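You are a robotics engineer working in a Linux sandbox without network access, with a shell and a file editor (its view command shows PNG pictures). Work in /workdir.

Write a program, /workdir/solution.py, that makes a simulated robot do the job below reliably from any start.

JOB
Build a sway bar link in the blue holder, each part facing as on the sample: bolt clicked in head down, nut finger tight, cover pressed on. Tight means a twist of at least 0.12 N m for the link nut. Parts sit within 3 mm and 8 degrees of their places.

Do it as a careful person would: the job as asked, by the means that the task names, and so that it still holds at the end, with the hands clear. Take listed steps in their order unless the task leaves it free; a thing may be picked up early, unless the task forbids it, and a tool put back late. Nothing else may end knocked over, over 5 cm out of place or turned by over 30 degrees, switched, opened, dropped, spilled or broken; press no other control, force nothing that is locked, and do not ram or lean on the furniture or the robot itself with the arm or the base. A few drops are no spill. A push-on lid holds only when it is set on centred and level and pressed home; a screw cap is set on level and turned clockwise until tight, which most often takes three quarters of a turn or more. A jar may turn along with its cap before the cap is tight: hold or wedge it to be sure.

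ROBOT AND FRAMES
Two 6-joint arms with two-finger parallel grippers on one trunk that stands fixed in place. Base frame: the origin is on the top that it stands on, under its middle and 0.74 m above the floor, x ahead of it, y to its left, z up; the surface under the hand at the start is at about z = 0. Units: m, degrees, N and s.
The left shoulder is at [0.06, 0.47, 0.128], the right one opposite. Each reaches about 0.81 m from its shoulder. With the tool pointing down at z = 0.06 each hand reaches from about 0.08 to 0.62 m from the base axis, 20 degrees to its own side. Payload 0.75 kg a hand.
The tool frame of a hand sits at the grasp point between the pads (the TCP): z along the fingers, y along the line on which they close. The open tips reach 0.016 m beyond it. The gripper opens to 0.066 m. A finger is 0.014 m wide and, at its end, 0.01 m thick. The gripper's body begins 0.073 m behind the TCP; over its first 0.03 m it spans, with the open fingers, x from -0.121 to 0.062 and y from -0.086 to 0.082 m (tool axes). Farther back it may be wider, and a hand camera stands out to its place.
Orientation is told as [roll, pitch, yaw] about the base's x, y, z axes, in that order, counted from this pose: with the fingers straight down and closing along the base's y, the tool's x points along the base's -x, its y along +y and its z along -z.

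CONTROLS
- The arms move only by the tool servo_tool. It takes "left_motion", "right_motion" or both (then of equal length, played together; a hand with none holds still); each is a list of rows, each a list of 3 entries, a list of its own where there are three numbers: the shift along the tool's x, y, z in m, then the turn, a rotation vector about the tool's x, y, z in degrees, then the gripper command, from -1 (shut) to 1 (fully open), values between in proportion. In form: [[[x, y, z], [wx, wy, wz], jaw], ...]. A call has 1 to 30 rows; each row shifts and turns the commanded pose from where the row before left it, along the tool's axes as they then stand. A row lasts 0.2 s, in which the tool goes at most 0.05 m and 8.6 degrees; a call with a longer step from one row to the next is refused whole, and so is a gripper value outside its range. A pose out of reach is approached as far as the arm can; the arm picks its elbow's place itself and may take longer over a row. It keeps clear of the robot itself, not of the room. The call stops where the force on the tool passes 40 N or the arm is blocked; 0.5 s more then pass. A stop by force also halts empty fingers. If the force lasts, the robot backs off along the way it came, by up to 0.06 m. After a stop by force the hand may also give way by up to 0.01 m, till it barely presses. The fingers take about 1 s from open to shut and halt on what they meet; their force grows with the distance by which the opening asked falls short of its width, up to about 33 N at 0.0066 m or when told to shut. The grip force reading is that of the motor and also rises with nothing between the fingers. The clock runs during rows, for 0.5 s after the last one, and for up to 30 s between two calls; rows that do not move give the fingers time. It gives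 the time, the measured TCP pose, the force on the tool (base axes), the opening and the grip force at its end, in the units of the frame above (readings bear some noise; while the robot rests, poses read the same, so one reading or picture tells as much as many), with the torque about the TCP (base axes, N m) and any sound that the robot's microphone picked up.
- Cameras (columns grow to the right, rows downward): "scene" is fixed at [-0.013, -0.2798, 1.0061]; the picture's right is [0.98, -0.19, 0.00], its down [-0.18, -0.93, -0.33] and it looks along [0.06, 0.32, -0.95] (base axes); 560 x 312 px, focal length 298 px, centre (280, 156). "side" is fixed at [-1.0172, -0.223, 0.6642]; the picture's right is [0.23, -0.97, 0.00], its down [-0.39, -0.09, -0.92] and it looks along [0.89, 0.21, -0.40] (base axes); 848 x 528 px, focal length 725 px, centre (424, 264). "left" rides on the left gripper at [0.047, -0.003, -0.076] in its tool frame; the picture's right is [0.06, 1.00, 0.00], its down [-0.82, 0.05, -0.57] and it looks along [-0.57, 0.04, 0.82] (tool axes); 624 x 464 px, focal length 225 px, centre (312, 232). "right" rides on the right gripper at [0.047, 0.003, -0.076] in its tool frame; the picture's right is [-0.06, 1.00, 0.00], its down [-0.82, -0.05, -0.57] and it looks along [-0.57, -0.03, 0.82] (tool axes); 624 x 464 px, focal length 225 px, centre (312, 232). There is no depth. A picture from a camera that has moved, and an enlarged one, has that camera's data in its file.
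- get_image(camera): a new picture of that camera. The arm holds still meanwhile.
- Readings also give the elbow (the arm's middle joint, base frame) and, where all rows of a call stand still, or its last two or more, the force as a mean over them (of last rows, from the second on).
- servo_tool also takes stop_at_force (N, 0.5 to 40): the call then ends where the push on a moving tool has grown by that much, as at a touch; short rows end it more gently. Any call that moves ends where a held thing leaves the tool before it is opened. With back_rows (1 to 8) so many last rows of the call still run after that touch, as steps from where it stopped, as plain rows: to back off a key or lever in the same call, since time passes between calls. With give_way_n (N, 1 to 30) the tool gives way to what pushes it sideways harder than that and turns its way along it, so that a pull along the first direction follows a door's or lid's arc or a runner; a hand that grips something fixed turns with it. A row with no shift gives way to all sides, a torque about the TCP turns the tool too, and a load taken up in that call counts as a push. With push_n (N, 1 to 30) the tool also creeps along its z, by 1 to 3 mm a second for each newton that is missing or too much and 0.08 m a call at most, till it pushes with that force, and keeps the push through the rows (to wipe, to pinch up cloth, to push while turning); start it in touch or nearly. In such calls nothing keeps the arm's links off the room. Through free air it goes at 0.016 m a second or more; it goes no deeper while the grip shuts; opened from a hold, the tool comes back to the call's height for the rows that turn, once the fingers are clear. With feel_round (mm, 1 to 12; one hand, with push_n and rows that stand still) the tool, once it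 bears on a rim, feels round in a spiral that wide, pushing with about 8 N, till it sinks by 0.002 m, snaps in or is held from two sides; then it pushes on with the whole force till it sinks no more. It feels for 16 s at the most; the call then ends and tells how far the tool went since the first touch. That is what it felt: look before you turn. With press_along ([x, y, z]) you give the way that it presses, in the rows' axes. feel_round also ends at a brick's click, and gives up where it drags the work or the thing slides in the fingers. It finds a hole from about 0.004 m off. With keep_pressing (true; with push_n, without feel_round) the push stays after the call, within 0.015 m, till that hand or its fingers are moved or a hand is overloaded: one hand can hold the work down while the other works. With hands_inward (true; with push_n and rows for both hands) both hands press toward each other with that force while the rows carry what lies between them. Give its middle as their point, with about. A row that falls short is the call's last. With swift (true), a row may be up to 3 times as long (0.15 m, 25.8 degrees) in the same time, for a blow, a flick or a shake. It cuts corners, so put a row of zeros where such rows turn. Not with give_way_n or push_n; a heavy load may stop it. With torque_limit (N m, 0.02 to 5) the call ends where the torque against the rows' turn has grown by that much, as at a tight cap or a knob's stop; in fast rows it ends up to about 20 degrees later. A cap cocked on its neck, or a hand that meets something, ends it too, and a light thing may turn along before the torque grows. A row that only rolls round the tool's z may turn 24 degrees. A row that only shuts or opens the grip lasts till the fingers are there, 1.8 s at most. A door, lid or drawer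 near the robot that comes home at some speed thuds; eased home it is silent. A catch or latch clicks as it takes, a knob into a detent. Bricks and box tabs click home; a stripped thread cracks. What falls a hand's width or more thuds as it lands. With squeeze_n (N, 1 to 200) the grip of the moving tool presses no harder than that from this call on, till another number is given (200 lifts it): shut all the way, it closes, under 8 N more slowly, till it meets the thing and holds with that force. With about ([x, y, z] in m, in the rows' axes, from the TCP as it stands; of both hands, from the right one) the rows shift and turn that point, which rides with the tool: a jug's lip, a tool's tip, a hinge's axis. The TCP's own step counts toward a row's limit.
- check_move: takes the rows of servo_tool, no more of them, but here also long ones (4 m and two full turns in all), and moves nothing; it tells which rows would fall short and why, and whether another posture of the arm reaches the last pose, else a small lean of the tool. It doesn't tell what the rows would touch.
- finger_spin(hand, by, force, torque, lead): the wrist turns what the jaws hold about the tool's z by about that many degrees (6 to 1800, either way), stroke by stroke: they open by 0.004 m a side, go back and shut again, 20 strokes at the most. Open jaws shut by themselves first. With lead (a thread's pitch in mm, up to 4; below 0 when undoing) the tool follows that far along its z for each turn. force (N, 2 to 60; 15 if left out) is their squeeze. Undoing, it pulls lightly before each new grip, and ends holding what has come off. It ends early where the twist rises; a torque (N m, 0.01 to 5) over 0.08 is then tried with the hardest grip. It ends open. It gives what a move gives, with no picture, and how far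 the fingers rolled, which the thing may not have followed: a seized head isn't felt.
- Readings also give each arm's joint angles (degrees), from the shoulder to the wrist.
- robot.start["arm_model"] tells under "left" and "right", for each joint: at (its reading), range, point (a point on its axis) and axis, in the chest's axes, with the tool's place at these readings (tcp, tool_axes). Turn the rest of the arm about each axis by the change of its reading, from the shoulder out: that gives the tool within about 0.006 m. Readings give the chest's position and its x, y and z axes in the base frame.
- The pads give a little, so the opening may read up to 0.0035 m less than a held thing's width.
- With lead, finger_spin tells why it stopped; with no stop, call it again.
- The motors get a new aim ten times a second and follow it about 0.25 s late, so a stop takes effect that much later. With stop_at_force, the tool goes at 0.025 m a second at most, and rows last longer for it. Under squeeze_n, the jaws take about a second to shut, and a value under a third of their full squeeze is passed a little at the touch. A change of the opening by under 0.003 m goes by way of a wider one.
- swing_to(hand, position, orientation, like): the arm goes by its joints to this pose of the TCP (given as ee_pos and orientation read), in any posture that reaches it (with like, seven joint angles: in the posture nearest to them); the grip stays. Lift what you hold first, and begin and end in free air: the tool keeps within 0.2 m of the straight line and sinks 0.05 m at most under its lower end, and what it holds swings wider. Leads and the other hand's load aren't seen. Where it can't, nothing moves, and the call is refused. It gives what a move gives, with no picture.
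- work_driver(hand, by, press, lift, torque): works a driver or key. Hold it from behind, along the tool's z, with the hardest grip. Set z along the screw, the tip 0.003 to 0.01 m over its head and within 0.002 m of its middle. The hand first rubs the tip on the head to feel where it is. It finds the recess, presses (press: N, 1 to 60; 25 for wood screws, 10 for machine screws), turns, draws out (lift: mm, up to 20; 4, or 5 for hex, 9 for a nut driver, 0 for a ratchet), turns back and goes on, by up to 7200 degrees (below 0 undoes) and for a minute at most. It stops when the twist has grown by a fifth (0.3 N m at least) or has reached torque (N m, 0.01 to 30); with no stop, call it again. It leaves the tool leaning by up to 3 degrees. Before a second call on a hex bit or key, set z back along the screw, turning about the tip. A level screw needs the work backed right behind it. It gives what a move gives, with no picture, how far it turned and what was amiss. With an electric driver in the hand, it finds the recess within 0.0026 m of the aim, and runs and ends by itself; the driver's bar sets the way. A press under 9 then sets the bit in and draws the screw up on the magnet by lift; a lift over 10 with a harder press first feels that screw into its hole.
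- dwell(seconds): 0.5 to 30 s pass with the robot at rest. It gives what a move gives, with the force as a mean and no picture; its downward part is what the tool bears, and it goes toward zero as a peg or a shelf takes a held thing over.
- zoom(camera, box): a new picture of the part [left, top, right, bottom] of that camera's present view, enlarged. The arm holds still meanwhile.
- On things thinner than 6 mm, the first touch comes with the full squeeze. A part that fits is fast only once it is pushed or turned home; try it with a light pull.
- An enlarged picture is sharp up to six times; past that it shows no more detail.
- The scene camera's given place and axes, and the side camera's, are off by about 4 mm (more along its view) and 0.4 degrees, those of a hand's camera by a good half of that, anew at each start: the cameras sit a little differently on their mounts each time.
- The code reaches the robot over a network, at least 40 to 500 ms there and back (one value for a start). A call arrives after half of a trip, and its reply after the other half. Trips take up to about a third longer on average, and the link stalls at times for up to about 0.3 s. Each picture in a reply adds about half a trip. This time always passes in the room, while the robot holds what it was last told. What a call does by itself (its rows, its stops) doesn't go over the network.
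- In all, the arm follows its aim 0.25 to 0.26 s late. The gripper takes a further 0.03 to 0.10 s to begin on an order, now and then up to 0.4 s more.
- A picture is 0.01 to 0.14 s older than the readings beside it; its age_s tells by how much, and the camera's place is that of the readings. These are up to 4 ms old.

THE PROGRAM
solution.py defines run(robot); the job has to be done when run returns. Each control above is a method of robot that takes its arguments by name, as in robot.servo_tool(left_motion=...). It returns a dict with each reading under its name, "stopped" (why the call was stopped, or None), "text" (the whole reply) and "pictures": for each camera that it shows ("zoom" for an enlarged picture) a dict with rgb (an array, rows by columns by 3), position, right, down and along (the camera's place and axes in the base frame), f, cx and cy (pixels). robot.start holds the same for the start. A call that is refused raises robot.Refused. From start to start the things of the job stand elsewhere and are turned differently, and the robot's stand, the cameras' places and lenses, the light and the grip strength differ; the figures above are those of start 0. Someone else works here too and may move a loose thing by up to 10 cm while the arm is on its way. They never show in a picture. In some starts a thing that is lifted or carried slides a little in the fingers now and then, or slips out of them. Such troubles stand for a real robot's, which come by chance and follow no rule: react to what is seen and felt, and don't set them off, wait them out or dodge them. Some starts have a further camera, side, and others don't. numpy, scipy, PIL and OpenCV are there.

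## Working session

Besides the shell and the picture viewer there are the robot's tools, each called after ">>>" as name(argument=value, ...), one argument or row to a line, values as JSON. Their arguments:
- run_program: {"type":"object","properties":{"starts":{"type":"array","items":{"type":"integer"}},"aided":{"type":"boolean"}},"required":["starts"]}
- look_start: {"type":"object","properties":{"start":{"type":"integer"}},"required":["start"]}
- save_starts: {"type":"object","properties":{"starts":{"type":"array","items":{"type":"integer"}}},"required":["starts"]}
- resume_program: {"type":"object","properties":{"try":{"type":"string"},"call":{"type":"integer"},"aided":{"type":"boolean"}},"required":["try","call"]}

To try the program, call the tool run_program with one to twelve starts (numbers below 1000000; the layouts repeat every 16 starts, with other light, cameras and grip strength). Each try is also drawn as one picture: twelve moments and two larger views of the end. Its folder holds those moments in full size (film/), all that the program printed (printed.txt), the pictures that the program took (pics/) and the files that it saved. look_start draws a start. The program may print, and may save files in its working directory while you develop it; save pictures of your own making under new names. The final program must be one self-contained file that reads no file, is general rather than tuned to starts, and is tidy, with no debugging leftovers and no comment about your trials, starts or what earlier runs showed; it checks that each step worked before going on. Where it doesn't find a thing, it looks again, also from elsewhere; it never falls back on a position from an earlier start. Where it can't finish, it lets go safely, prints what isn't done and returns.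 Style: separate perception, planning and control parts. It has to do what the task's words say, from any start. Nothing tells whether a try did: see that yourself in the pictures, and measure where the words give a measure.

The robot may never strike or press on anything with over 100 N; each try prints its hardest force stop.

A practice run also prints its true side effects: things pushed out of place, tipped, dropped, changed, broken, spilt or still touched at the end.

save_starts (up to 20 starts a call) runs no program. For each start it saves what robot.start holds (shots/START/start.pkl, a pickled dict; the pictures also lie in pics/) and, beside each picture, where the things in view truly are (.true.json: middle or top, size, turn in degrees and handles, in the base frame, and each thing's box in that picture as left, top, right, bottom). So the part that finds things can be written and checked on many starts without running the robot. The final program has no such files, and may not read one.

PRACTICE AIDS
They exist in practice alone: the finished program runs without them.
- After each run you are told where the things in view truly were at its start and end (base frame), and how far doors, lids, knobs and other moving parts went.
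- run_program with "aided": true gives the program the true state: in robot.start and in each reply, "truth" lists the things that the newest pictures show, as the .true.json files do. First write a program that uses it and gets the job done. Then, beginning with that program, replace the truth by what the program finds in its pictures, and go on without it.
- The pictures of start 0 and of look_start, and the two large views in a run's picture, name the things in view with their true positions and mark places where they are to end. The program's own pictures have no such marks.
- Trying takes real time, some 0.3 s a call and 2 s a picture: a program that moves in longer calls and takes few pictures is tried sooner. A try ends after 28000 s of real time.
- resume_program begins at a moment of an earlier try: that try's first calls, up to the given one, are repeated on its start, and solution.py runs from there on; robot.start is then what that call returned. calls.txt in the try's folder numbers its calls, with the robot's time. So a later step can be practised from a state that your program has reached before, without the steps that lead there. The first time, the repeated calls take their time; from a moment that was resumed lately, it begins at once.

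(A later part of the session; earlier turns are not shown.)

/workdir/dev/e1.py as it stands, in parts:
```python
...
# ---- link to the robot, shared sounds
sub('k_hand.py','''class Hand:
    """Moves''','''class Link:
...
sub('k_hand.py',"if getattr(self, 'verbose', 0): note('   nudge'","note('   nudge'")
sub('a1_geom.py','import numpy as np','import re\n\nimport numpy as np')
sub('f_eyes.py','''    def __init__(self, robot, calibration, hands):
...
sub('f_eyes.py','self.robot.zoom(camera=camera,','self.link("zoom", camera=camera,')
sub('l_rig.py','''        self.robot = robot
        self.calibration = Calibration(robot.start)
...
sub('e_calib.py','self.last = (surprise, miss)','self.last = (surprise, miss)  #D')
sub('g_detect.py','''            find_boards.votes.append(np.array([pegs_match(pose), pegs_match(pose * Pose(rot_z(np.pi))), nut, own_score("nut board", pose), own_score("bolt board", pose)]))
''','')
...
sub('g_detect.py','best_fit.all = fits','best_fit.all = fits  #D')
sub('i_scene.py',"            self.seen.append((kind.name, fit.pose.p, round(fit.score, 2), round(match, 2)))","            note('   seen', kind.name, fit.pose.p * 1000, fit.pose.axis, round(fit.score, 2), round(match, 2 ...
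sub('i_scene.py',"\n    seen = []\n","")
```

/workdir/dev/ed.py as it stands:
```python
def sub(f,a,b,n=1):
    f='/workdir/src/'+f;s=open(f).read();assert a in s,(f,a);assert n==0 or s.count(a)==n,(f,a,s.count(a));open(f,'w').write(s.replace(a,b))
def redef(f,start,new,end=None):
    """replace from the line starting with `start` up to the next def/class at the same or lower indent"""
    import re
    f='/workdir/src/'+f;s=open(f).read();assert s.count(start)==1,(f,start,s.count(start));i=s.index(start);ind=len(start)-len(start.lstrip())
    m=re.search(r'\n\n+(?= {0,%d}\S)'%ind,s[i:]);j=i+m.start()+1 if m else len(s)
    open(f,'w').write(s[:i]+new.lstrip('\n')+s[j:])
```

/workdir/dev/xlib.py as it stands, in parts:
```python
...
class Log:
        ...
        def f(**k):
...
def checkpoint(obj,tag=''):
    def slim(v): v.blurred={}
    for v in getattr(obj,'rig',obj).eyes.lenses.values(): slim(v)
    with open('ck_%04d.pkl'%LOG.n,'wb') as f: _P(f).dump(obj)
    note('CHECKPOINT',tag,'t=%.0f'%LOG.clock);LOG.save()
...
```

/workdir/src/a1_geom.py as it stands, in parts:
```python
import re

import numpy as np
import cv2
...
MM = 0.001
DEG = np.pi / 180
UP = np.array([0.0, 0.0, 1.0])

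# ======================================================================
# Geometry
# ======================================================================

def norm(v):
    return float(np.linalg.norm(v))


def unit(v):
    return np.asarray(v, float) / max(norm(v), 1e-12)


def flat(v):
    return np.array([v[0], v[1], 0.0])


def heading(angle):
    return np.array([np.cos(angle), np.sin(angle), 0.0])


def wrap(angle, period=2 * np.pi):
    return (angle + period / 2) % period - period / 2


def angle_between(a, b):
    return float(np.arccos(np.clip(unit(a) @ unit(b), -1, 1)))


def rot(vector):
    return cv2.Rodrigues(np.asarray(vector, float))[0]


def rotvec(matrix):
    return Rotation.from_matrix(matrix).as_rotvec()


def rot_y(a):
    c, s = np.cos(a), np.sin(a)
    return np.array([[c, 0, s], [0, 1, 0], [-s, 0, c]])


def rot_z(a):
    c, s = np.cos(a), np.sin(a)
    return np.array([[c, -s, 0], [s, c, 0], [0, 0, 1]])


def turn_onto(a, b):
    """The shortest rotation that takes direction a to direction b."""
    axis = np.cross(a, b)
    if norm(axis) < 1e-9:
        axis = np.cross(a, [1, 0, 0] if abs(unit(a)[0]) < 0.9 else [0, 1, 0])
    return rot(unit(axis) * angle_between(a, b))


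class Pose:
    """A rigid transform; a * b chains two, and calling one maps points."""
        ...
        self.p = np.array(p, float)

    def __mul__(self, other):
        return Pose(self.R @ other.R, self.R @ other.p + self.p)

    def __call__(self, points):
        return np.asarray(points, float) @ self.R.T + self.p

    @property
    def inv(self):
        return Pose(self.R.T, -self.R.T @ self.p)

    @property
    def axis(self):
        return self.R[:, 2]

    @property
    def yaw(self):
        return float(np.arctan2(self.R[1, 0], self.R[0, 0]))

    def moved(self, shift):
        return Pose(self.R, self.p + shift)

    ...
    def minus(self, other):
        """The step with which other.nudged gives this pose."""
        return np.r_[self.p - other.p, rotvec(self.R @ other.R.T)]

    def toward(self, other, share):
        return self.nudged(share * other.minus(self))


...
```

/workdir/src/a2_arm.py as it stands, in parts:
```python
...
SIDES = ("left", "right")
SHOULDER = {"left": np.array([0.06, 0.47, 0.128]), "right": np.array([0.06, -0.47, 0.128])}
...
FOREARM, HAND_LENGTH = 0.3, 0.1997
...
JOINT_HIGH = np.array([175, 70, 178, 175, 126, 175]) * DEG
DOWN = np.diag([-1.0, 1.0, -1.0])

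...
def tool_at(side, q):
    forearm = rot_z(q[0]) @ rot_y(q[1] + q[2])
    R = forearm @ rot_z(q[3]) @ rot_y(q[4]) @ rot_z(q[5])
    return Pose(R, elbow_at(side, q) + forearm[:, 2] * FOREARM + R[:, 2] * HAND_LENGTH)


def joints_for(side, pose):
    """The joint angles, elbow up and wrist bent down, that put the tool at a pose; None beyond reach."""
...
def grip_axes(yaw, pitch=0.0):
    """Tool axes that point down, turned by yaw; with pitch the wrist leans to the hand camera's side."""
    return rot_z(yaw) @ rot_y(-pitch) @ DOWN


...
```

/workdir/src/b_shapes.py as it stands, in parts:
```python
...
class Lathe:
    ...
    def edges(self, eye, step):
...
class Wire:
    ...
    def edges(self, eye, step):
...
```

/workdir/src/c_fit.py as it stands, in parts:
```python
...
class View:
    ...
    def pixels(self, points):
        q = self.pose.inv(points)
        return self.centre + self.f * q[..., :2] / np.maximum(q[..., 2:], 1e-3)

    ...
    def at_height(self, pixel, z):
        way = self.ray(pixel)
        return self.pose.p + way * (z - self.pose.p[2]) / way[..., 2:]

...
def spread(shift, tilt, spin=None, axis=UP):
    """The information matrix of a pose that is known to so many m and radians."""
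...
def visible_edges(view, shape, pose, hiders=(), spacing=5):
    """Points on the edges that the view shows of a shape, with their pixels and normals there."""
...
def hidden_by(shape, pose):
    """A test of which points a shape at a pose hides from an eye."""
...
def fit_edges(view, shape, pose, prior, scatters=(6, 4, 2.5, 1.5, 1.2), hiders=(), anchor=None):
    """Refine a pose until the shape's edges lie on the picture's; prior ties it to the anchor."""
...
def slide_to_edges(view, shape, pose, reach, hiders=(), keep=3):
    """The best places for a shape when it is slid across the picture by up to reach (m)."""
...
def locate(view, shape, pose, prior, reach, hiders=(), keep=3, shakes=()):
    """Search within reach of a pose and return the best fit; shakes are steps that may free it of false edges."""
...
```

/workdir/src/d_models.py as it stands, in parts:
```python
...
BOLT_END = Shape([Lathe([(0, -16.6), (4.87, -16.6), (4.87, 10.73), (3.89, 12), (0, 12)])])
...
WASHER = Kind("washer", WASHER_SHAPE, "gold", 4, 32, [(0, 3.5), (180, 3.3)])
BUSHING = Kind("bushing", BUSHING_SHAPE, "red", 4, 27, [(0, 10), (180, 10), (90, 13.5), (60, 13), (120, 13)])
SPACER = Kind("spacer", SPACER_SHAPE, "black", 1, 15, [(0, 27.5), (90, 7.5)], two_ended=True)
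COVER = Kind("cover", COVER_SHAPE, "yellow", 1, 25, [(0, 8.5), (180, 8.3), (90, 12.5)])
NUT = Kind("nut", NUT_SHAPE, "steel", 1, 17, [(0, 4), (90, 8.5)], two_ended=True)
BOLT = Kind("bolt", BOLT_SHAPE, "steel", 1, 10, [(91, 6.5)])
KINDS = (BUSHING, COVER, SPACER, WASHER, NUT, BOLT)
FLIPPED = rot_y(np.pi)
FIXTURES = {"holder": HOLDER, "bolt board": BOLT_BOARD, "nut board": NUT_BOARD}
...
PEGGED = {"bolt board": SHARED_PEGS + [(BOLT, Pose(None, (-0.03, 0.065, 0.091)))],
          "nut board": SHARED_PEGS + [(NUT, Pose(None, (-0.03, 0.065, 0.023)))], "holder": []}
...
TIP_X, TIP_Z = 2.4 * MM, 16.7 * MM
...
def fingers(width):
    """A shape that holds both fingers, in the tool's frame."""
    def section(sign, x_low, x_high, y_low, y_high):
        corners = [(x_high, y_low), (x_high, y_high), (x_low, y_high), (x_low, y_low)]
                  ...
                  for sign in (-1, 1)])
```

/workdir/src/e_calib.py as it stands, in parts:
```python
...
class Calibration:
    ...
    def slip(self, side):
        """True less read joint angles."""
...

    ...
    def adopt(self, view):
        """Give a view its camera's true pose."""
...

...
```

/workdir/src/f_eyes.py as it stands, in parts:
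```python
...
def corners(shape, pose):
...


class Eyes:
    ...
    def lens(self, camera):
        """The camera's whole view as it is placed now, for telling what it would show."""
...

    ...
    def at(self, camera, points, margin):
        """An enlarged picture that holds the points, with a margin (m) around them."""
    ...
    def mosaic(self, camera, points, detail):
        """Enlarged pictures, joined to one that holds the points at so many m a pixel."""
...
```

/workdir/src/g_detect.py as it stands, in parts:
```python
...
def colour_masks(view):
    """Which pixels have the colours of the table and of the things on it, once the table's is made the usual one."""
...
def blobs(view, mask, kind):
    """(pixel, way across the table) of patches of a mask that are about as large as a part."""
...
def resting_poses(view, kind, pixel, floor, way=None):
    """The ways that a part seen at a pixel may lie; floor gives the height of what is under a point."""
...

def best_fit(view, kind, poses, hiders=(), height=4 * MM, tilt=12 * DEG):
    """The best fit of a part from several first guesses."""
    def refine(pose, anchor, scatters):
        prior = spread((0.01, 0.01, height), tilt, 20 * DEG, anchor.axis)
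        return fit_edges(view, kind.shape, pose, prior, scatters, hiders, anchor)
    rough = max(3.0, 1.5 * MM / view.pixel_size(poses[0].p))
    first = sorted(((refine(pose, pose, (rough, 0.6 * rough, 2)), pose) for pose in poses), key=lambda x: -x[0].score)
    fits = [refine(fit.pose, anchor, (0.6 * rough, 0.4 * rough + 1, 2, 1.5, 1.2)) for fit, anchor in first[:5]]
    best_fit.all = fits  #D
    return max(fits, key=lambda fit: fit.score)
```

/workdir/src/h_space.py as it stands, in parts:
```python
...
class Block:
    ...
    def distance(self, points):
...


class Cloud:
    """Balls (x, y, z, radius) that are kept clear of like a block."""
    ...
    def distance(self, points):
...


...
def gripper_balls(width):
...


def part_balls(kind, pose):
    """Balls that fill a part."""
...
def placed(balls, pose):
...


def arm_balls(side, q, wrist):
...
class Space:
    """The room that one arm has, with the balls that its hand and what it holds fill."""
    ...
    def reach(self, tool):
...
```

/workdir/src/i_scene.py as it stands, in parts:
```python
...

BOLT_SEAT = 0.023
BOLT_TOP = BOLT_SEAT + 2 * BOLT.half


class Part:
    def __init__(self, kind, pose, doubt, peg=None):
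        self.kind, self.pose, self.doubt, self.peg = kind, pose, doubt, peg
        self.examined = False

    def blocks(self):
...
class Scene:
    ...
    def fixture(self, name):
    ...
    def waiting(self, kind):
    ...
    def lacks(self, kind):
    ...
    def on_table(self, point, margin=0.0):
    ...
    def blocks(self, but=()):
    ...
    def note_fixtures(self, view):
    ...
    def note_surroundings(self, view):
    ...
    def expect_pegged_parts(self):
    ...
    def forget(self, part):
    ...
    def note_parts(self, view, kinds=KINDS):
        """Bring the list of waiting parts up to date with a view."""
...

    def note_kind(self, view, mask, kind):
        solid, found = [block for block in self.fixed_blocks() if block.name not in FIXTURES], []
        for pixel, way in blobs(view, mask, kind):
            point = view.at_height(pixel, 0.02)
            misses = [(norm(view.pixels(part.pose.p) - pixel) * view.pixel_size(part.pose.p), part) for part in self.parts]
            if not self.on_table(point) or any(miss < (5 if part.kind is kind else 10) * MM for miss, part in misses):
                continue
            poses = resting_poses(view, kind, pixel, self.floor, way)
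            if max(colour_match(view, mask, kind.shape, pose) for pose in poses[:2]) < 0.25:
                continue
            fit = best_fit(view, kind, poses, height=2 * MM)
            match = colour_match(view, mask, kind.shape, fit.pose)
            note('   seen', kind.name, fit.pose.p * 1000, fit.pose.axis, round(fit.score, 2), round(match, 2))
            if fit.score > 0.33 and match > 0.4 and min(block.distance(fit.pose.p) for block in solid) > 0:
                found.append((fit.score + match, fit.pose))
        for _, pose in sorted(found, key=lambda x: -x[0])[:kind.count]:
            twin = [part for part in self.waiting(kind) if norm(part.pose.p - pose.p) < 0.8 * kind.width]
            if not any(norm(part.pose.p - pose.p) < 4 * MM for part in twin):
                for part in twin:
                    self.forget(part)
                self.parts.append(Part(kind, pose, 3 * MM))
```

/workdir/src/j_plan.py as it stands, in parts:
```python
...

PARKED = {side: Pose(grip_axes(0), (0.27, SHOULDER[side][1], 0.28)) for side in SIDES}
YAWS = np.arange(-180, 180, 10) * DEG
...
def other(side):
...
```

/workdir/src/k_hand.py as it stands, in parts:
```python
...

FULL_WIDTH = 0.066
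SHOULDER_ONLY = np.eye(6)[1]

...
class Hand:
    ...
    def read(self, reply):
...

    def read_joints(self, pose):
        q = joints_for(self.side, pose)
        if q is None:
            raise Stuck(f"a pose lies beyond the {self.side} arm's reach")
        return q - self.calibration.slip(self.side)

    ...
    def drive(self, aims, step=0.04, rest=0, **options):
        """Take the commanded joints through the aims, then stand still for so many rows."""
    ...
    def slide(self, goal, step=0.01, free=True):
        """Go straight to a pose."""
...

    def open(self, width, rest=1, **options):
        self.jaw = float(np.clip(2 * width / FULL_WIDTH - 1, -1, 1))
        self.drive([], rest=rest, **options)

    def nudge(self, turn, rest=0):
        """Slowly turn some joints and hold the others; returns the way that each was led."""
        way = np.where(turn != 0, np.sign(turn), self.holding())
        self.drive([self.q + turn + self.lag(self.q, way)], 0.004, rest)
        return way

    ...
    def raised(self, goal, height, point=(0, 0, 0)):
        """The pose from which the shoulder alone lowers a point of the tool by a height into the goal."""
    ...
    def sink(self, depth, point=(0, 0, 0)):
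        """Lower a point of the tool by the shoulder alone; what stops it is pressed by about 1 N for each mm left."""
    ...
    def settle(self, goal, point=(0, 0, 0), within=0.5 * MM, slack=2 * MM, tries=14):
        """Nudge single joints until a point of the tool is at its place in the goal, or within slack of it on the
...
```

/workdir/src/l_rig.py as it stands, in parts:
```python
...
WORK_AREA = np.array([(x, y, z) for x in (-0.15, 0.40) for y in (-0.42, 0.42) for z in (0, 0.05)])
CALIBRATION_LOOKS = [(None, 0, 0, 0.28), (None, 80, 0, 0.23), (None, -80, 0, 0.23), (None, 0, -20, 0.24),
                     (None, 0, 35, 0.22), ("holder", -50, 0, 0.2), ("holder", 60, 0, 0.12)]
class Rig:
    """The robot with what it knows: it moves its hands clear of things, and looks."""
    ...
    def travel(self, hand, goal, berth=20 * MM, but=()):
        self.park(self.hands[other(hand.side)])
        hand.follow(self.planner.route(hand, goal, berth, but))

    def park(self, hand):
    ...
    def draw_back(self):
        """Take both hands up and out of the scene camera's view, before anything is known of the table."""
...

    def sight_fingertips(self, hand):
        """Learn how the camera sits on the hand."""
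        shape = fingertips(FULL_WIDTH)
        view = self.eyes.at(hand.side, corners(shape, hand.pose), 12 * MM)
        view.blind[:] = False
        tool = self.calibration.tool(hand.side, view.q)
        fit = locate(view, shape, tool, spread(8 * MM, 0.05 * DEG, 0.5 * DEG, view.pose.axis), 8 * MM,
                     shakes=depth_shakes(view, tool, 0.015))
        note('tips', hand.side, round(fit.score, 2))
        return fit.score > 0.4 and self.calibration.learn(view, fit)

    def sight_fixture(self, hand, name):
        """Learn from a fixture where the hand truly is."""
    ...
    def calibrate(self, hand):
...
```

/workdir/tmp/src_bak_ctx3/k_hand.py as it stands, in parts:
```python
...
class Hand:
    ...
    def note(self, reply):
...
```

```bash
cd /workdir/dev && cat > e2.py <<'EOF'
from ed import *
# ---------------- scene
sub('i_scene.py','''BOLT_SEAT = 0.023
BOLT_TOP = BOLT_SEAT + 2 * BOLT.half


''','')
sub('i_scene.py','''        self.examined = False
''','''        self.examined, self.misses = peg is not None, 0

    @property
    def balls(self):
        return part_balls(self.kind, self.pose)
''')
sub('i_scene.py','''            poses = resting_poses(view, kind, pixel, self.floor, way)
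''','''            poses = self.likely_poses(view, kind, pixel, way)
''')
sub('i_scene.py','''    def note_kind(self''','''    def likely_poses(self, view, kind, pixel, way):
        pegs = [self.fixture(name) * place for name in self.fixtures for own, place in PEGGED[name] if own is kind]
        pegs = [pose for pose in pegs if norm(view.at_height(pixel, pose.p[2]) - pose.p) < 5 * MM]
        return pegs + resting_poses(view, kind, pixel, self.floor, way)

    def study(self, view, part):
        """Fit a part in a close view, whichever way it lies."""
        kind, expected = part.kind, view.pixels(part.pose.p)
        hiders = [hidden_by(other.kind.shape, other.pose) for other in self.parts
                  if other is not part and norm(other.pose.p - part.pose.p) < 0.06]
        found = blobs(view, colour_masks(view)[kind.colour], kind)
        pixel, way = min(found, key=lambda blob: norm(blob[0] - expected), default=(expected, None))
        poses = self.likely_poses(view, kind, pixel, way) + slide_to_edges(view, kind.shape, part.pose, 8 * MM, hiders)
        return best_fit(view, kind, poses, hiders, height=6 * MM)

    def note_kind(self''')
sub('d_models.py','[(0, 10), (180, 10), (90, 13.5), (60, 13), (120, 13)]','[(0, 10), (180, 10), (90, 13.5), (65, 13), (30, 14), (125, 14)]')
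# ---------------- plan
s=open('/workdir/src/j_plan.py').read()
head=s[:s.index('PARKED =')]
open('/workdir/src/j_plan.py','w').write('''

# ======================================================================
# Planning: the steps of the job
# ======================================================================

BOLT_TOP = 0.187


class Step:
    """A part's place on the link: the way that its axis faces and the height (mm) of its middle. Its mouth, so far
    up from its middle, meets what it goes into or onto at the height of the entry."""

    def __init__(self, kind, facing, height, entry=BOLT_TOP / MM, mouth=None):
        self.kind, self.facing, self.height, self.entry = kind, facing, height * MM, entry * MM
        self.mouth = -kind.half if mouth is None else mouth * MM

    def ups(self, pose):
        """The ends of a part at a pose that may point up on the link."""
        return [pose.axis, -pose.axis] if self.kind.two_ended else [self.facing * pose.axis]

    def up_in_hand(self, pose):
        return min(self.ups(pose), key=lambda up: up[2])

    def tilt(self, pose):
        return min(angle_between(up, UP) for up in self.ups(pose))

    def seat(self, holder):
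        return Pose(holder.R @ (FLIPPED if self.facing < 0 else rot_z(30 * DEG)), holder.p + self.height * UP)


STEPS = [Step(BOLT, 1, 105, entry=29),
         Step(WASHER, 1, 32.9), Step(BUSHING, 1, 41.2), Step(BUSHING, -1, 61.2), Step(WASHER, -1, 69.5, mouth=1.5),
         Step(SPACER, 1, 100.5),
         Step(WASHER, 1, 131.5), Step(BUSHING, 1, 139.8), Step(BUSHING, -1, 159.8), Step(WASHER, -1, 168.1, mouth=1.5),
         Step(NUT, 1, 175.6), Step(COVER, 1, 181, entry=179.6)]


# ======================================================================
# Planning: where the hands go
# ======================================================================

PARKED = {side: Pose(grip_axes(0), (0.27, SHOULDER[side][1], 0.28)) for side in SIDES}
YAWS = np.arange(-180, 180, 10) * DEG
HOVER = 45 * MM
PAD_X = 2 * MM
FLOORS = {"table", *FIXTURES}
HOLDS = {WASHER: (0, 6), BUSHING: (0, 7), SPACER: (-8, 8), BOLT: (70, 8), NUT: (0, 2.5), COVER: (0, 4)}
LEANS = [np.array(group) * DEG for group in ((10,), (0, 20, -15, 30, -30), (40, -40, 50, -50, 60, -60))]
TABLE_PITCHES = np.array([-35, 55]) * DEG


class Stuck(Exception):
    """A step of the job cannot be done as things stand."""


def other_side(side):
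    return SIDES[side == "left"]


def waist_toward(side, point):
    way = point - SHOULDER[side]
    return float(np.arctan2(way[1], way[0]))


def strain(q):
    """How awkward a posture is: with the wrist wound up or straight, or the arm stretched."""
    return (q[5] / 2.2) ** 2 + q[3] ** 2 + 0.3 / q[4] + 0.15 / (q[2] - 18 * DEG)


def lowest(balls):
    return float((balls[:, 2] - balls[:, 3]).min())


class Grasp:
    """How a hand takes a part: the fingertips reach by bite past a point that lies so far up the part's axis."""

    def __init__(self, side, part, up, R, clearance):
        self.side, self.part, self.up, self.R, self.clearance = side, part, up, R, clearance
        self.along, self.bite = (x * MM for x in HOLDS[part.kind])
        self.cost = np.inf

    @property
    def pinch(self):
        return np.array([0 if self.part.kind is NUT else PAD_X, 0, TIP_Z - self.bite])

    @property
    def tool(self):
        return Pose(self.R, self.part.pose.p + self.along * self.up - self.R @ self.pinch)

    @property
    def load(self):
        return Part(self.part.kind, self.tool.inv * self.part.pose, 0.0)

    @property
    def opening(self):
        return self.part.kind.width + 2 * self.clearance

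    def backed(self, distance):
        return self.tool.moved(-distance * self.R[:, 2])

    def clear_floor(self, floor):
        tips = self.tool([(x, y * self.opening / 2, TIP_Z) for x in (-3.5 * MM, 8 * MM) for y in (-1, 1)])
        self.bite -= max(0.0, floor + 1.8 * MM - tips[:, 2].min()) / max(-self.R[2, 2], 0.3)

    def rate(self, space):
        """If the way in is free, set a cost that grows as room gets scarce and the posture awkward."""
        if self.bite > 1.4 * MM and space.gap([self.backed(d) for d in (0, 8 * MM, 20 * MM, HOVER)]) > 0:
            tall = Space(space.side, [b for b in space.blocks if b.name not in FLOORS], space.balls)
            room = min(tall.gap([self.backed(d) for d in (0, 12 * MM)]), 14 * MM) + 0.8 * self.clearance
            self.cost = (20 * MM - room) / (5 * MM) + strain(space.reach(self.tool)) + 6 * abs(self.R[2, 1])


class Offer:
    """How a hand presents its load for a step: upright, with the tool turned by about yaw and the mouth at a place."""

    def __init__(self, load, step, holder, yaw):
        self.load, self.step, self.seat, self.yaw = load, step, step.seat(holder), yaw
        self.place, self.cost = holder.p + step.entry * UP, np.inf

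    @property
    def mouth(self):
        return self.load.pose.p + self.step.mouth * self.step.up_in_hand(self.load.pose)

    def tool(self, height=0.0):
        R = grip_axes(self.yaw)
        R = turn_onto(R @ self.step.up_in_hand(self.load.pose), UP) @ R
        if self.step.kind is BOLT:
            R = rot_z(wrap(self.seat.yaw - Pose(R @ self.load.pose.R).yaw, 60 * DEG)) @ R
        return Pose(R, self.place + height * UP - R @ self.mouth)


class Planner:
    def __init__(self, scene, hands):
        self.scene, self.hands = scene, hands

    def balls(self, width, load=None):
        return np.vstack([gripper_balls(width)] + ([load.balls] if load else []))

    def space(self, side, width=None, load=None, but=(), alone=True):
        """The room of an arm whose fingers are so far apart and hold the load; alone, as if the other were parked."""
        far = self.hands[other_side(side)]
        q = joints_for(far.side, PARKED[far.side]) if alone else far.true_joints
        tool = tool_at(far.side, q)
        arm = [Cloud(placed(self.balls(far.width, far.load), tool), 5 * MM, "other hand"),
               Cloud(arm_balls(far.side, q, tool.p - HAND_LENGTH * tool.axis), 10 * MM, "other arm")]
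        width = self.hands[side].width if width is None else width
        return Space(side, self.scene.blocks(but) + arm, self.balls(width, load))

    def route(self, hand, goal, berth=20 * MM, but=()):
        space = self.space(hand.side, max(hand.width, hand.opening), hand.load, but, alone=False)
        target = space.reach(goal)
        path = None if target is None else space.route(hand.true_joints, target, berth)
        if path is None:
            raise Stuck(f"the {hand.side} arm finds no free way")
        return path

    def lookout(self, side, point, turn, pitch, distance, berth):
        """A pose from which the hand's camera sees a point, turned about so far from the arm's own way."""
        space, poses = self.space(side, FULL_WIDTH), []
        for change in np.array([0, 15, -15, 30, -30, 50, -50, 70, -70]) * DEG:
            R = grip_axes(waist_toward(side, point) + turn + change, pitch)
            for back, more in ((0.03, 0), (0.0, 0), (0.06, 0), (0.03, 0.04), (0.03, -0.03), (0.1, 0), (0.0, 0.08)):
                poses.append(Pose(R, point - back * unit(flat(point - SHOULDER[side])) - R[:, 2] * (distance + more)))
        return next((pose for pose in poses if space.gap([pose]) > berth), None)

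    def choose(self, step):
        """The waiting part that is best turned for a step."""
        def cost(part):
            tilt = step.tilt(part.pose)
            return tilt + 0.4 * part.misses + (0.3 * np.sign(tilt - 1) if part.peg else 0)
        return min(self.scene.waiting(step.kind), key=cost, default=None)

    def grasps(self, side, part, up, leans):
        """The free ways to grasp a part; up is the end of its axis that the tool comes from, but for the lean."""
        kind, found = part.kind, []
        level, turns = rot_z(np.arctan2(up[1], up[0])) @ rot_y(angle_between(up, UP)), YAWS
        if kind is NUT:
            level, turns = turn_onto(part.pose.axis, up) @ part.pose.R, np.arange(-150, 180, 60) * DEG
        floor = self.scene.floor(part.pose.p)
        floor += np.clip(lowest(part.balls) - floor, 0, 2 * MM)
        for clearance in (7 * MM, 4 * MM):
            space = self.space(side, kind.width + 2 * clearance, but=[part])
            space.blocks = [b for b in space.blocks if norm(b.pose.p - part.pose.p) < b.reach + 0.5]
            for R in (level @ grip_axes(turn, lean) for lean in leans for turn in turns):
                if R[2, 2] < -0.45 and abs(R[2, 1]) < 0.45:
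                    found.append(Grasp(side, part, up, R, clearance))
                    found[-1].clear_floor(floor)
                    found[-1].rate(space)
        return sorted((grasp for grasp in found if grasp.cost < np.inf), key=lambda grasp: grasp.cost)

    def offer(self, side, load, step):
        """The easiest way for an arm to present a load, if there is one."""
        space = self.space(side, load.kind.width + 10 * MM)
        offers = [Offer(load, step, self.scene.fixture("holder"), yaw) for yaw in YAWS]
        for offer in offers:
            gap = space.gap([offer.tool(height) for height in (-8 * MM, 0, 10 * MM)])
            if gap > 0:
                offer.cost = strain(space.reach(offer.tool(5 * MM))) + max(0.0, 1 - gap / 0.02)
        best = min(offers, key=lambda offer: offer.cost)
        return best if best.cost < np.inf else None

    def direct_grasp(self, part, step):
        """The best grasp with which a part can be mounted without being set down again."""
        rated = []
        for leans in [(0,)] if part.kind is NUT else LEANS:
            for side, up, lean in product(SIDES, step.ups(part.pose), leans):
                for grasp in self.grasps(side, part, up, [lean])[:1]:
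                    offer = self.offer(side, grasp.load, step)
                    if offer:
                        rated.append((grasp.cost + offer.cost + abs(lean - 10 * DEG) + self.idle(side), grasp))
            if rated and min(cost for cost, _ in rated) < 4:
                break
        return min(rated, key=lambda pair: pair[0])[1] if rated else None

    def idle(self, side):
        return 0.3 * (norm(self.hands[side].pose.p - PARKED[side].p) < 0.05)

    def turning_grasp(self, part, step):
        """The best grasp for setting a part down again, turned as far as can be toward the step's facing."""
        def cost(grasp):
            up = step.up_in_hand(grasp.load.pose)
            left = min(angle_between(grip_axes(0, pitch) @ up, UP) for pitch in np.linspace(*TABLE_PITCHES, 19))
            return grasp.cost + left / (4 * DEG)
        leans = np.array([0, 15, -15, 25, -25, 35, -35, 45, -45, 55, -55, 75, -75, 90, -90]) * DEG
        return min((grasp for side in SIDES for up in (part.pose.axis, -part.pose.axis) if up[2] > -0.5
                    for grasp in self.grasps(side, part, up, leans)), key=cost, default=None)

    def free_spots(self):
        """Places on the table with much room around them, the roomiest first."""
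        spots = np.array([(x, y, 0.02) for x in np.arange(-0.04, 0.33, 0.02) for y in np.arange(-0.34, 0.35, 0.02)])
        room = np.min([block.distance(spots) for block in self.scene.blocks()[1:]], axis=0)
        chosen = []
        for k in np.argsort(-np.minimum(room, 0.09) + 0.03 * np.linalg.norm(spots - (0.18, 0, 0), axis=1)):
            if room[k] > 0.035 and self.scene.on_table(spots[k], 0.06) and all(norm(spots[k] - s) > 0.05 for s in chosen):
                chosen.append(spots[k])
        return [flat(spot) for spot in chosen]

    def settings(self, hand, step):
        """Tool poses that set the load down on a free spot, those that leave it best turned for the step first."""
        load, space = hand.load, self.space(hand.side, hand.width + 12 * MM)
        up, spots = step.up_in_hand(load.pose), self.free_spots()
        for pitch in sorted(np.arange(-50, 81, 5) * DEG, key=lambda a: angle_between(grip_axes(0, a) @ up, UP)):
            tilted = Pose(grip_axes(0, pitch))
            rest = 1 * MM - lowest(placed(load.balls, tilted))
            height = max(rest, 3 * MM - lowest(placed(space.balls, tilted)))
            for spot in spots if height - rest < (30 if load.kind is WASHER else 4) * MM else []:
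                tools = [Pose(R, spot + height * UP - flat(R @ load.pose.p)) for R in (grip_axes(a, pitch) for a in YAWS[::2])]
                tools = [tool for tool in tools if space.gap([tool, tool.moved(0.04 * UP)]) > 2 * MM]
                yield from sorted(tools, key=lambda tool: strain(space.reach(tool)))[:6:2]

    def setting(self, hand, step):
        """A pose for setting the load down, if possible one from which it can be mounted with the next grasp."""
        tools = list(islice(self.settings(hand, step), 8))
        for tool in tools:
            if self.direct_grasp(Part(hand.load.kind, tool * hand.load.pose, 0.0), step):
                return tool
        if not tools:
            raise Stuck(f"there is no room to set the {hand.load.kind.name} down")
        return tools[0]

    def tip_lookout(self, hand, offer, lens):
        """A pose close to an offer's from which the camera sees the bolt's tip past the load."""
        space, wrist = self.space(hand.side, load=hand.load), Pose(None, (0, 0, -HAND_LENGTH))
        end = Pose(None, flat(offer.place) + (BOLT_TOP - BOLT_END.high[2]) * UP)
        hiders, rated = [hidden_by(hand.load.kind.shape, hand.pose * hand.load.pose)], []
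        clear = BOLT_TOP - offer.step.entry + offer.step.mouth + offer.step.kind.half
        for height, swing in product(np.array([7, 14, 24, 36]) * MM, np.array([0, 3, 5, 7, 9, 12, -5]) * DEG):
            tool = offer.tool(clear + height) * wrist * Pose(rot_y(-swing)) * wrist.inv
            if space.gap([tool.toward(offer.tool(clear + 7 * MM), share) for share in (0, 0.3, 0.6)]) > 4 * MM:
                pose = hand.pose * tool.inv * end
                seen = len(visible_edges(lens, BOLT_END, pose, hiders)[0])
                whole = len(BOLT_END.edges(pose.inv(lens.pose.p), BOLT_END.size / 25)[0])
                rated.append((min(seen / whole, 0.95) - norm(tool.p - offer.tool().p) / 0.1, tool))
        if not rated:
            raise Stuck("the hand's camera cannot be brought to see the bolt's tip")
        return max(rated, key=lambda pair: pair[0])[1]

    def deepest(self, hand, offer):
        """How far below the entry the hand can follow its load down the bolt."""
        space = self.space(hand.side, hand.width)
        wide = self.space(hand.side, hand.width + 12 * MM)
        full = offer.step.entry - offer.step.height - offer.step.mouth - 5 * MM
        depth = min(8 * MM, full)
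        while depth < full and min(s.gap([offer.tool(-depth - 7 * MM)]) for s in (space, wide)) > 1 * MM:
            depth += 3 * MM
        return depth
''')
sub('a1_geom.py','import re\n','import re\nfrom itertools import islice, product\n')
sub('k_hand.py','FULL_WIDTH = 0.066\n','')
sub('a2_arm.py','DOWN = np.diag','FULL_WIDTH = 0.066\nDOWN = np.diag')
sub('l_rig.py','other(hand.side)','other_side(hand.side)')
sub('k_hand.py','''    def read_joints(''','''    @property
    def opening(self):
        return (self.jaw + 1) / 2 * FULL_WIDTH

    def read_joints(''')
sub('k_hand.py','''    def nudge(self''','''    def set_opening(self, width):
        """Have the fingers go to a width during the next move."""
        self.jaw = float(np.clip(2 * width / FULL_WIDTH - 1, -1, 1))

    def nudge(self''')
redef('k_hand.py','    def open(self','''
    def open(self, width, rest=3, **options):
        self.set_opening(width)
        self.drive([], rest=rest, **options)
''')
sub('l_rig.py','''    def sight_fingertips(''','''    def look_at(self, point, pitch, distance, turn=0.0):
        """Bring a hand's camera to see a point from close by, and return that hand."""
        def cost(side):
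            return norm(flat(point - SHOULDER[side])) + 0.3 * self.planner.idle(side) + bool(self.hands[side].load)
        for side in sorted(SIDES, key=cost):
            pose = self.planner.lookout(side, point, turn, pitch, distance, 15 * MM)
            if pose:
                hand = self.hands[side]
                if not hand.load:
                    hand.set_opening(FULL_WIDTH)
                self.travel(hand, pose, 15 * MM)
                return hand
        raise Stuck("neither hand's camera can be brought to the place")

    def sight_fingertips(''')
open('/workdir/src/l_rig.py','a').write('''
    def overview(self):
        for hand in self.hands.values():
            self.park(hand)
        return self.eyes.mosaic("scene", WORK_AREA, 0.75 * MM)

    def get_bearings(self):
        """Find the fixtures, learn from them where the hands truly are, and find the parts."""
        self.draw_back()
        view = self.overview()
        self.scene.note_fixtures(view)
        self.scene.note_surroundings(view)
        self.scene.expect_pegged_parts()
        for hand in self.hands.values():
            self.calibrate(hand)
        self.scene.expect_pegged_parts()
        self.scene.note_parts(self.calibration.adopt(view))
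        self.search()

    def search(self):
        """Look with the hands' cameras for the parts that are still missing."""
        for x, y in SEARCH_PLACES:
            kinds = [kind for kind in KINDS if self.scene.lacks(kind)]
            if kinds:
                note('search', [k.name for k in kinds], x, y)
                hand = self.look_at(np.array([x, y, 0]), -10 * DEG, 0.2)
                around = [(x + dx, y + dy, 0) for dx in (-0.15, 0.15) for dy in (-0.15, 0.15)]
                self.scene.note_parts(self.eyes.mosaic(hand.side, np.array(around), 0.65 * MM), kinds)

    def survey(self):
        self.scene.note_parts(self.overview())
        self.search()
''')
sub('l_rig.py','''CALIBRATION_LOOKS =''','''SEARCH_PLACES = [(0.2, -0.1), (0.2, -0.3), (0.0, -0.22), (0.2, 0.1), (0.2, 0.3), (0.0, 0.22)]
CALIBRATION_LOOKS =''')
open('/workdir/src/m_skills.py','w').write('''

# ======================================================================
# Control: taking parts and setting them down
# ======================================================================

FOUND = 0.3


class Handling:
    """Picks parts up, keeps track of them in the hand, and sets them down."""

    def __init__(self, rig):
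        self.rig, self.scene, self.eyes, self.planner = rig, rig.scene, rig.eyes, rig.planner

    def missed(self, part):
        part.misses += 1
        part.examined = part.peg is not None
        if part.peg is None or part.misses > 1:
            self.scene.forget(part)
        return Stuck(f"a {part.kind.name} is not where it was seen")

    def examine(self, part):
        """Tell from close by how a loose part lies."""
        hand = self.rig.look_at(part.pose.p, 10 * DEG, 0.04 + part.kind.half, 50 * DEG * part.misses)
        view = self.eyes.at(hand.side, corners(part.kind.shape, part.pose), 15 * MM)
        fit = self.scene.study(view, part)
        note('examined', part.kind.name, part.pose.p * 1000, part.pose.axis, '->', fit.pose.p * 1000, fit.pose.axis, [(round(f.score, 2), round(angle_between(f.pose.axis, UP) / DEG)) for f in best_fit.all])
        if fit.score < FOUND:
            raise self.missed(part)
        part.pose, part.doubt, part.examined = fit.pose, 1.5 * MM, True

    def refit(self, hand, grasp, reach):
        """Fit the part of a grasp in an enlarged picture, near where it is believed to be."""
        part = grasp.part
        kind = part.kind
        shape, target = (BOLT_END, part.pose * Pose(None, (0, 0, 0.07))) if kind is BOLT else (kind.shape, part.pose)
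        view = self.eyes.at(hand.side, corners(shape, target), reach + 3 * MM)
        prior = spread((5 * MM, 5 * MM, 1.5 * MM), (1 if kind is BOLT else 4) * DEG, 20 * DEG, target.axis)
        starts = [target * Pose(rot_z(a * DEG)) for a in ((0, 20, -20) if kind is NUT else (0,))]
        fit = max((locate(view, shape, start, prior, reach, keep=2) for start in starts), key=lambda fit: fit.score)
        pose = fit.pose * target.inv * part.pose
        note('refit', kind.name, round(fit.score, 2), pose.minus(part.pose) * np.repeat([1000, 1 / DEG], 3), pose.p * 1000)
        if fit.score < FOUND:
            raise self.missed(part)
        if kind is NUT:
            grasp.R = rot_z(wrap(pose.minus(part.pose)[5], 60 * DEG)) @ grasp.R
        part.pose = pose

    def take(self, grasp):
        hand, part = self.rig.hands[grasp.side], grasp.part
        note('TAKE', part.kind.name, part.peg, grasp.side, 'cost %.1f clearance %.0f bite %.1f' % (grasp.cost, grasp.clearance / MM, grasp.bite / MM), 'axis', grasp.R[:, 2])
        hand.set_opening(grasp.opening)
        self.rig.travel(hand, grasp.backed(HOVER))
        self.refit(hand, grasp, 8 * MM)
        above = grasp.bite + 4 * MM + min(part.kind.half - grasp.along, 12 * MM)
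        hand.slide(grasp.backed(above))
        self.refit(hand, grasp, 3 * MM)
        hand.settle(grasp.backed(above), grasp.pinch, 1.2 * MM)
        hand.slide(grasp.tool)
        hand.settle(grasp.tool, grasp.pinch, 0.8 * MM, 0.8 * MM)
        hand.open(0, rest=4)
        note('gripped', round(hand.width * 1000, 1), hand.pose.inv(grasp.tool.p) * 1000)
        if not -4 * MM < hand.width - part.kind.width < 3.5 * MM:
            hand.open(grasp.opening)
            raise self.missed(part)
        hand.load = Part(part.kind, hand.pose.inv * part.pose, 0.0)
        hand.load.pose.p[1] = 0
        self.scene.forget(part)
        hand.slide(hand.pose.moved(35 * MM * UP))
        self.check_load(hand)

    def check_load(self, hand):
        """Find how the load lies in the fingers."""
        load, kind = hand.load, hand.load.kind
        if hand.width < kind.width - 5 * MM:
            raise Stuck(f"the {kind.name} has slipped out of the fingers")
        view = self.eyes.at(hand.side, corners(kind.shape, hand.pose * load.pose), 6 * MM)
        tool = self.rig.calibration.tool(hand.side, view.q)
        fit = fit_held(view, kind, tool * load.pose)
        if kind is BOLT:
            fit = fit_head(self.eyes.at(hand.side, fit.pose([(0, 0, -0.079)]), 16 * MM), fit)
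        new = tool.inv * fit.pose
        note('load', round(fit.score, 2), new.minus(load.pose) * np.repeat([1000, 1 / DEG], 3), new.p * 1000, new.axis / DEG)
        if fit.score < FOUND:
            raise Stuck(f"the {kind.name} is not seen in the fingers")
        load.pose = new

    def let_go(self, hand):
        hand.open(hand.width + 12 * MM)
        hand.load = None

    def set_down(self, hand, step):
        tool, load = self.planner.setting(hand, step), hand.load
        note('SET DOWN', tool.p * 1000, 'axis', tool.axis, 'tilt', step.tilt(tool * load.pose) / DEG)
        self.rig.travel(hand, tool.moved(0.035 * UP), 12 * MM)
        hand.slide(tool.moved(3 * MM * UP))
        hand.settle(tool, load.pose.p, 3 * MM, 1 * MM)
        pose = hand.pose * load.pose
        self.let_go(hand)
        self.scene.parts.append(Part(load.kind, pose, 5 * MM))
        hand.slide(hand.pose.moved(0.04 * UP))

    def fetch(self, step):
        """Take a part for a step, turning it over first if need be; returns the hand's offer of it."""
        for _ in range(12):
            hand = next((hand for hand in self.rig.hands.values() if hand.load), None)
            part = self.planner.choose(step)
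            if hand:
                offer = self.planner.offer(hand.side, hand.load, step)
                if offer:
                    return hand, offer
                self.set_down(hand, step)
            elif part is None:
                raise Stuck(f"no {step.kind.name} is found")
            elif not part.examined:
                self.examine(part)
            else:
                grasp = self.planner.direct_grasp(part, step) or self.planner.turning_grasp(part, step)
                if grasp is None:
                    part.misses, part.examined = part.misses + 1, False
                    raise Stuck(f"neither hand can get at a {part.kind.name}")
                self.take(grasp)
        raise Stuck(f"the {step.kind.name} could not be turned the right way up")


# ======================================================================
# Control: building the link
# ======================================================================

SEEK = [np.zeros(3)] * 3 + [0.5 * MM * np.sqrt(k) * heading(2.4 * k) for k in range(2, 9)]


class Builder:
    """Puts the parts in their places on the link, and checks that they are there."""

    def __init__(self, rig):
        self.rig, self.scene, self.eyes, self.planner = rig, rig.scene, rig.eyes, rig.planner
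        self.handling = Handling(rig)

    def sight_tip(self, hand, offer):
        """Aim an offer at the bolt's tip as the hand's own camera sees it."""
        self.rig.travel(hand, self.planner.tip_lookout(hand, offer, self.eyes.lens(hand.side)), 10 * MM)
        self.handling.check_load(hand)
        end = Pose(None, flat(offer.place) + (BOLT_TOP - BOLT_END.high[2]) * UP)
        view = self.eyes.at(hand.side, corners(BOLT_END, end), 6 * MM)
        fit = locate(view, BOLT_END, end, spread((3 * MM, 3 * MM, 1.5 * MM), 1 * DEG, 20 * DEG), 5 * MM,
                     self.rig.hiders(hand, self.scene.stack[:1]), keep=3)
        tip = fit.pose(BOLT_END.high[2] * UP)
        note('tip', round(fit.score, 2), fit.count, (tip - offer.seat.p) * 1000 + offer.seat.p[2] * 1000 * UP, 'ray', unit(tip - view.pose.p))
        if fit.score < FOUND:
            raise Stuck("the bolt's tip is not seen")
        offer.place = tip + (offer.step.entry - BOLT_TOP) * UP

    def sight_pocket(self, hand, offer):
        """Aim an offer at the holder's pocket as the hand's own camera sees it."""
        self.rig.travel(hand, offer.tool(12 * MM), 8 * MM)
        self.rig.sight_fixture(hand, "holder")
        self.handling.check_load(hand)
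        holder = self.scene.fixture("holder")
        offer.seat, offer.place = offer.step.seat(holder), holder.p + offer.step.entry * UP

    def depth(self, hand, offer):
        return offer.place[2] - hand.pose(offer.mouth)[2]

    def hover(self, hand, offer, shift=0.0):
        """Hold the load just over its entry, where the shoulder alone will lower it in."""
        goal = hand.raised(offer.tool().moved(shift), 4 * MM, offer.mouth)
        if norm(goal(offer.mouth) - hand.pose(offer.mouth)) > 6 * MM:
            hand.slide(hand.raised(goal, 3 * MM, offer.mouth))
        hand.settle(goal, offer.mouth, 0.35 * MM, 1.5 * MM)

    def enter(self, hand, offer, depth):
        """Lower the load until it has gone so deep past its entry; where it bears on the rim, lift it and try again."""
        for shift in SEEK:
            self.hover(hand, offer, shift)
            hand.sink(depth + 6 * MM - self.depth(hand, offer), offer.mouth)
            note('sunk', (hand.pose(offer.mouth) - offer.place) * 1000)
            if 2.5 * MM < self.depth(hand, offer) < depth:
                hand.sink(depth + 7 * MM - self.depth(hand, offer), offer.mouth)
                note('sunk more', (hand.pose(offer.mouth) - offer.place) * 1000)
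            if self.depth(hand, offer) > depth:
                return
            hand.sink(-5 * MM - self.depth(hand, offer), offer.mouth)
            self.handling.check_load(hand)
        raise Stuck(f"the {offer.step.kind.name} does not go in")

    def release(self, hand, offer, height):
        self.handling.let_go(hand)
        self.scene.stack.append(Part(offer.step.kind, offer.seat, 0.0))
        hand.slide(offer.tool(height))

    def in_place(self, step):
        """Whether a picture shows the step's part in its place and facing the right way."""
        seat = step.seat(self.scene.fixture("holder"))
        hand = self.rig.look_at(seat.p, 25 * DEG, 0.1)
        view = self.eyes.at(hand.side, corners(step.kind.shape, seat), 8 * MM)
        fit = locate(view, step.kind.shape, seat, spread(2 * MM, 3 * DEG, 20 * DEG), 5 * MM, self.rig.hiders(hand, self.scene.stack[len(self.scene.stack) - 1:]), keep=2)
        note('SEATED', step.kind.name, round(fit.score, 2), (fit.pose.p - seat.p) * 1000, fit.pose.axis / DEG)
        return fit.score > FOUND

    def seat_bolt(self, hand, offer):
        self.sight_pocket(hand, offer)
        self.enter(hand, offer, 3.5 * MM)
        for press in (6, 9, 13):
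            if "snap" not in self.rig.link.sounds:
                hand.sink(press * MM, offer.mouth)
                note('pressed', (hand.pose(offer.mouth) - offer.place) * 1000)
        self.release(hand, offer, 25 * MM)

    def thread_on(self, hand, offer):
        self.sight_tip(hand, offer)
        deepest = self.planner.deepest(hand, offer)
        self.enter(hand, offer, 4.5 * MM)
        while deepest - self.depth(hand, offer) > 4 * MM:
            depth = self.depth(hand, offer)
            hand.slide(offer.tool(-min(deepest, depth + 25 * MM)), free=False)
            note('down', (hand.pose(offer.mouth) - offer.place) * 1000)
            if self.depth(hand, offer) < depth + 2 * MM:
                break
        self.release(hand, offer, 8 * MM)

    def mount(self, step):
        hand, offer = self.handling.fetch(step)
        note('OFFER', hand.side, 'cost %.1f' % offer.cost, joints_for(hand.side, offer.tool()) / DEG)
        checkpoint(self.rig, 'held ' + step.kind.name)  #D
        {BOLT: self.seat_bolt}.get(step.kind, self.thread_on)(hand, offer)
        if step.kind is not BOLT:
            self.in_place(step)
''')
sub('g_detect.py','''def best_fit(''','''def fit_held(view, kind, pose):
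    """Fit a part that the fingers hold, near a pose."""
    prior = spread(3 * MM, (2 if kind is BOLT else 5) * DEG, 20 * DEG, pose.axis)
    starts = [pose * Pose(rot_z(a * DEG)) for a in ((0, 20, -20) if kind in (BOLT, NUT) else (0,))]
    return max((locate(view, kind.shape, start, prior, 4 * MM, keep=2) for start in starts), key=lambda fit: fit.score)


def fit_head(view, whole):
    """Refine a fit of the whole bolt with an enlarged picture of its head."""
    axis, unturned = whole.pose.axis, np.eye(6)
    unturned[3:, 3:] -= np.outer(axis, axis)
    prior = unturned @ (whole.information + spread(2 * MM, 2 * DEG)) @ unturned + spread(1, 10, 20 * DEG, axis)
    return max((fit_edges(view, BOLT.shape, whole.pose * Pose(rot_z(a * DEG)), prior) for a in (0, -20, 20)),
               key=lambda fit: fit.score)


def best_fit(''')
EOF
python3 e2.py; cat > y1.py <<'EOF'
def main(robot):
    rig=Rig(robot);rig.get_bearings();sc=rig.scene
    for p in sc.parts:
        if not p.peg: note(p.kind.name,p.pose.p*1000,p.pose.axis)
    c=rig.calibration
    for s in SIDES: note(c.slip(s)/DEG)
    note({k:sc.fixture(k).p*1000 for k in sc.fixtures})
    checkpoint(rig,'calibrated')
    B=Builder(rig)
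    for step in STEPS[:10]:
        for attempt in range(3):
            try: B.mount(step);break
            except Stuck as e:
                note('STUCK',e)
                if any(h.load for h in rig.hands.values()): raise
                for h in rig.hands.values():
                    if h.pose.p[2]<0.15: h.slide(h.pose.moved(0.04*UP))
                rig.survey()
        else: return
        checkpoint(rig,'mounted '+step.kind.name)
EOF
./mk.sh y1.py
```

```text
(no output)
```

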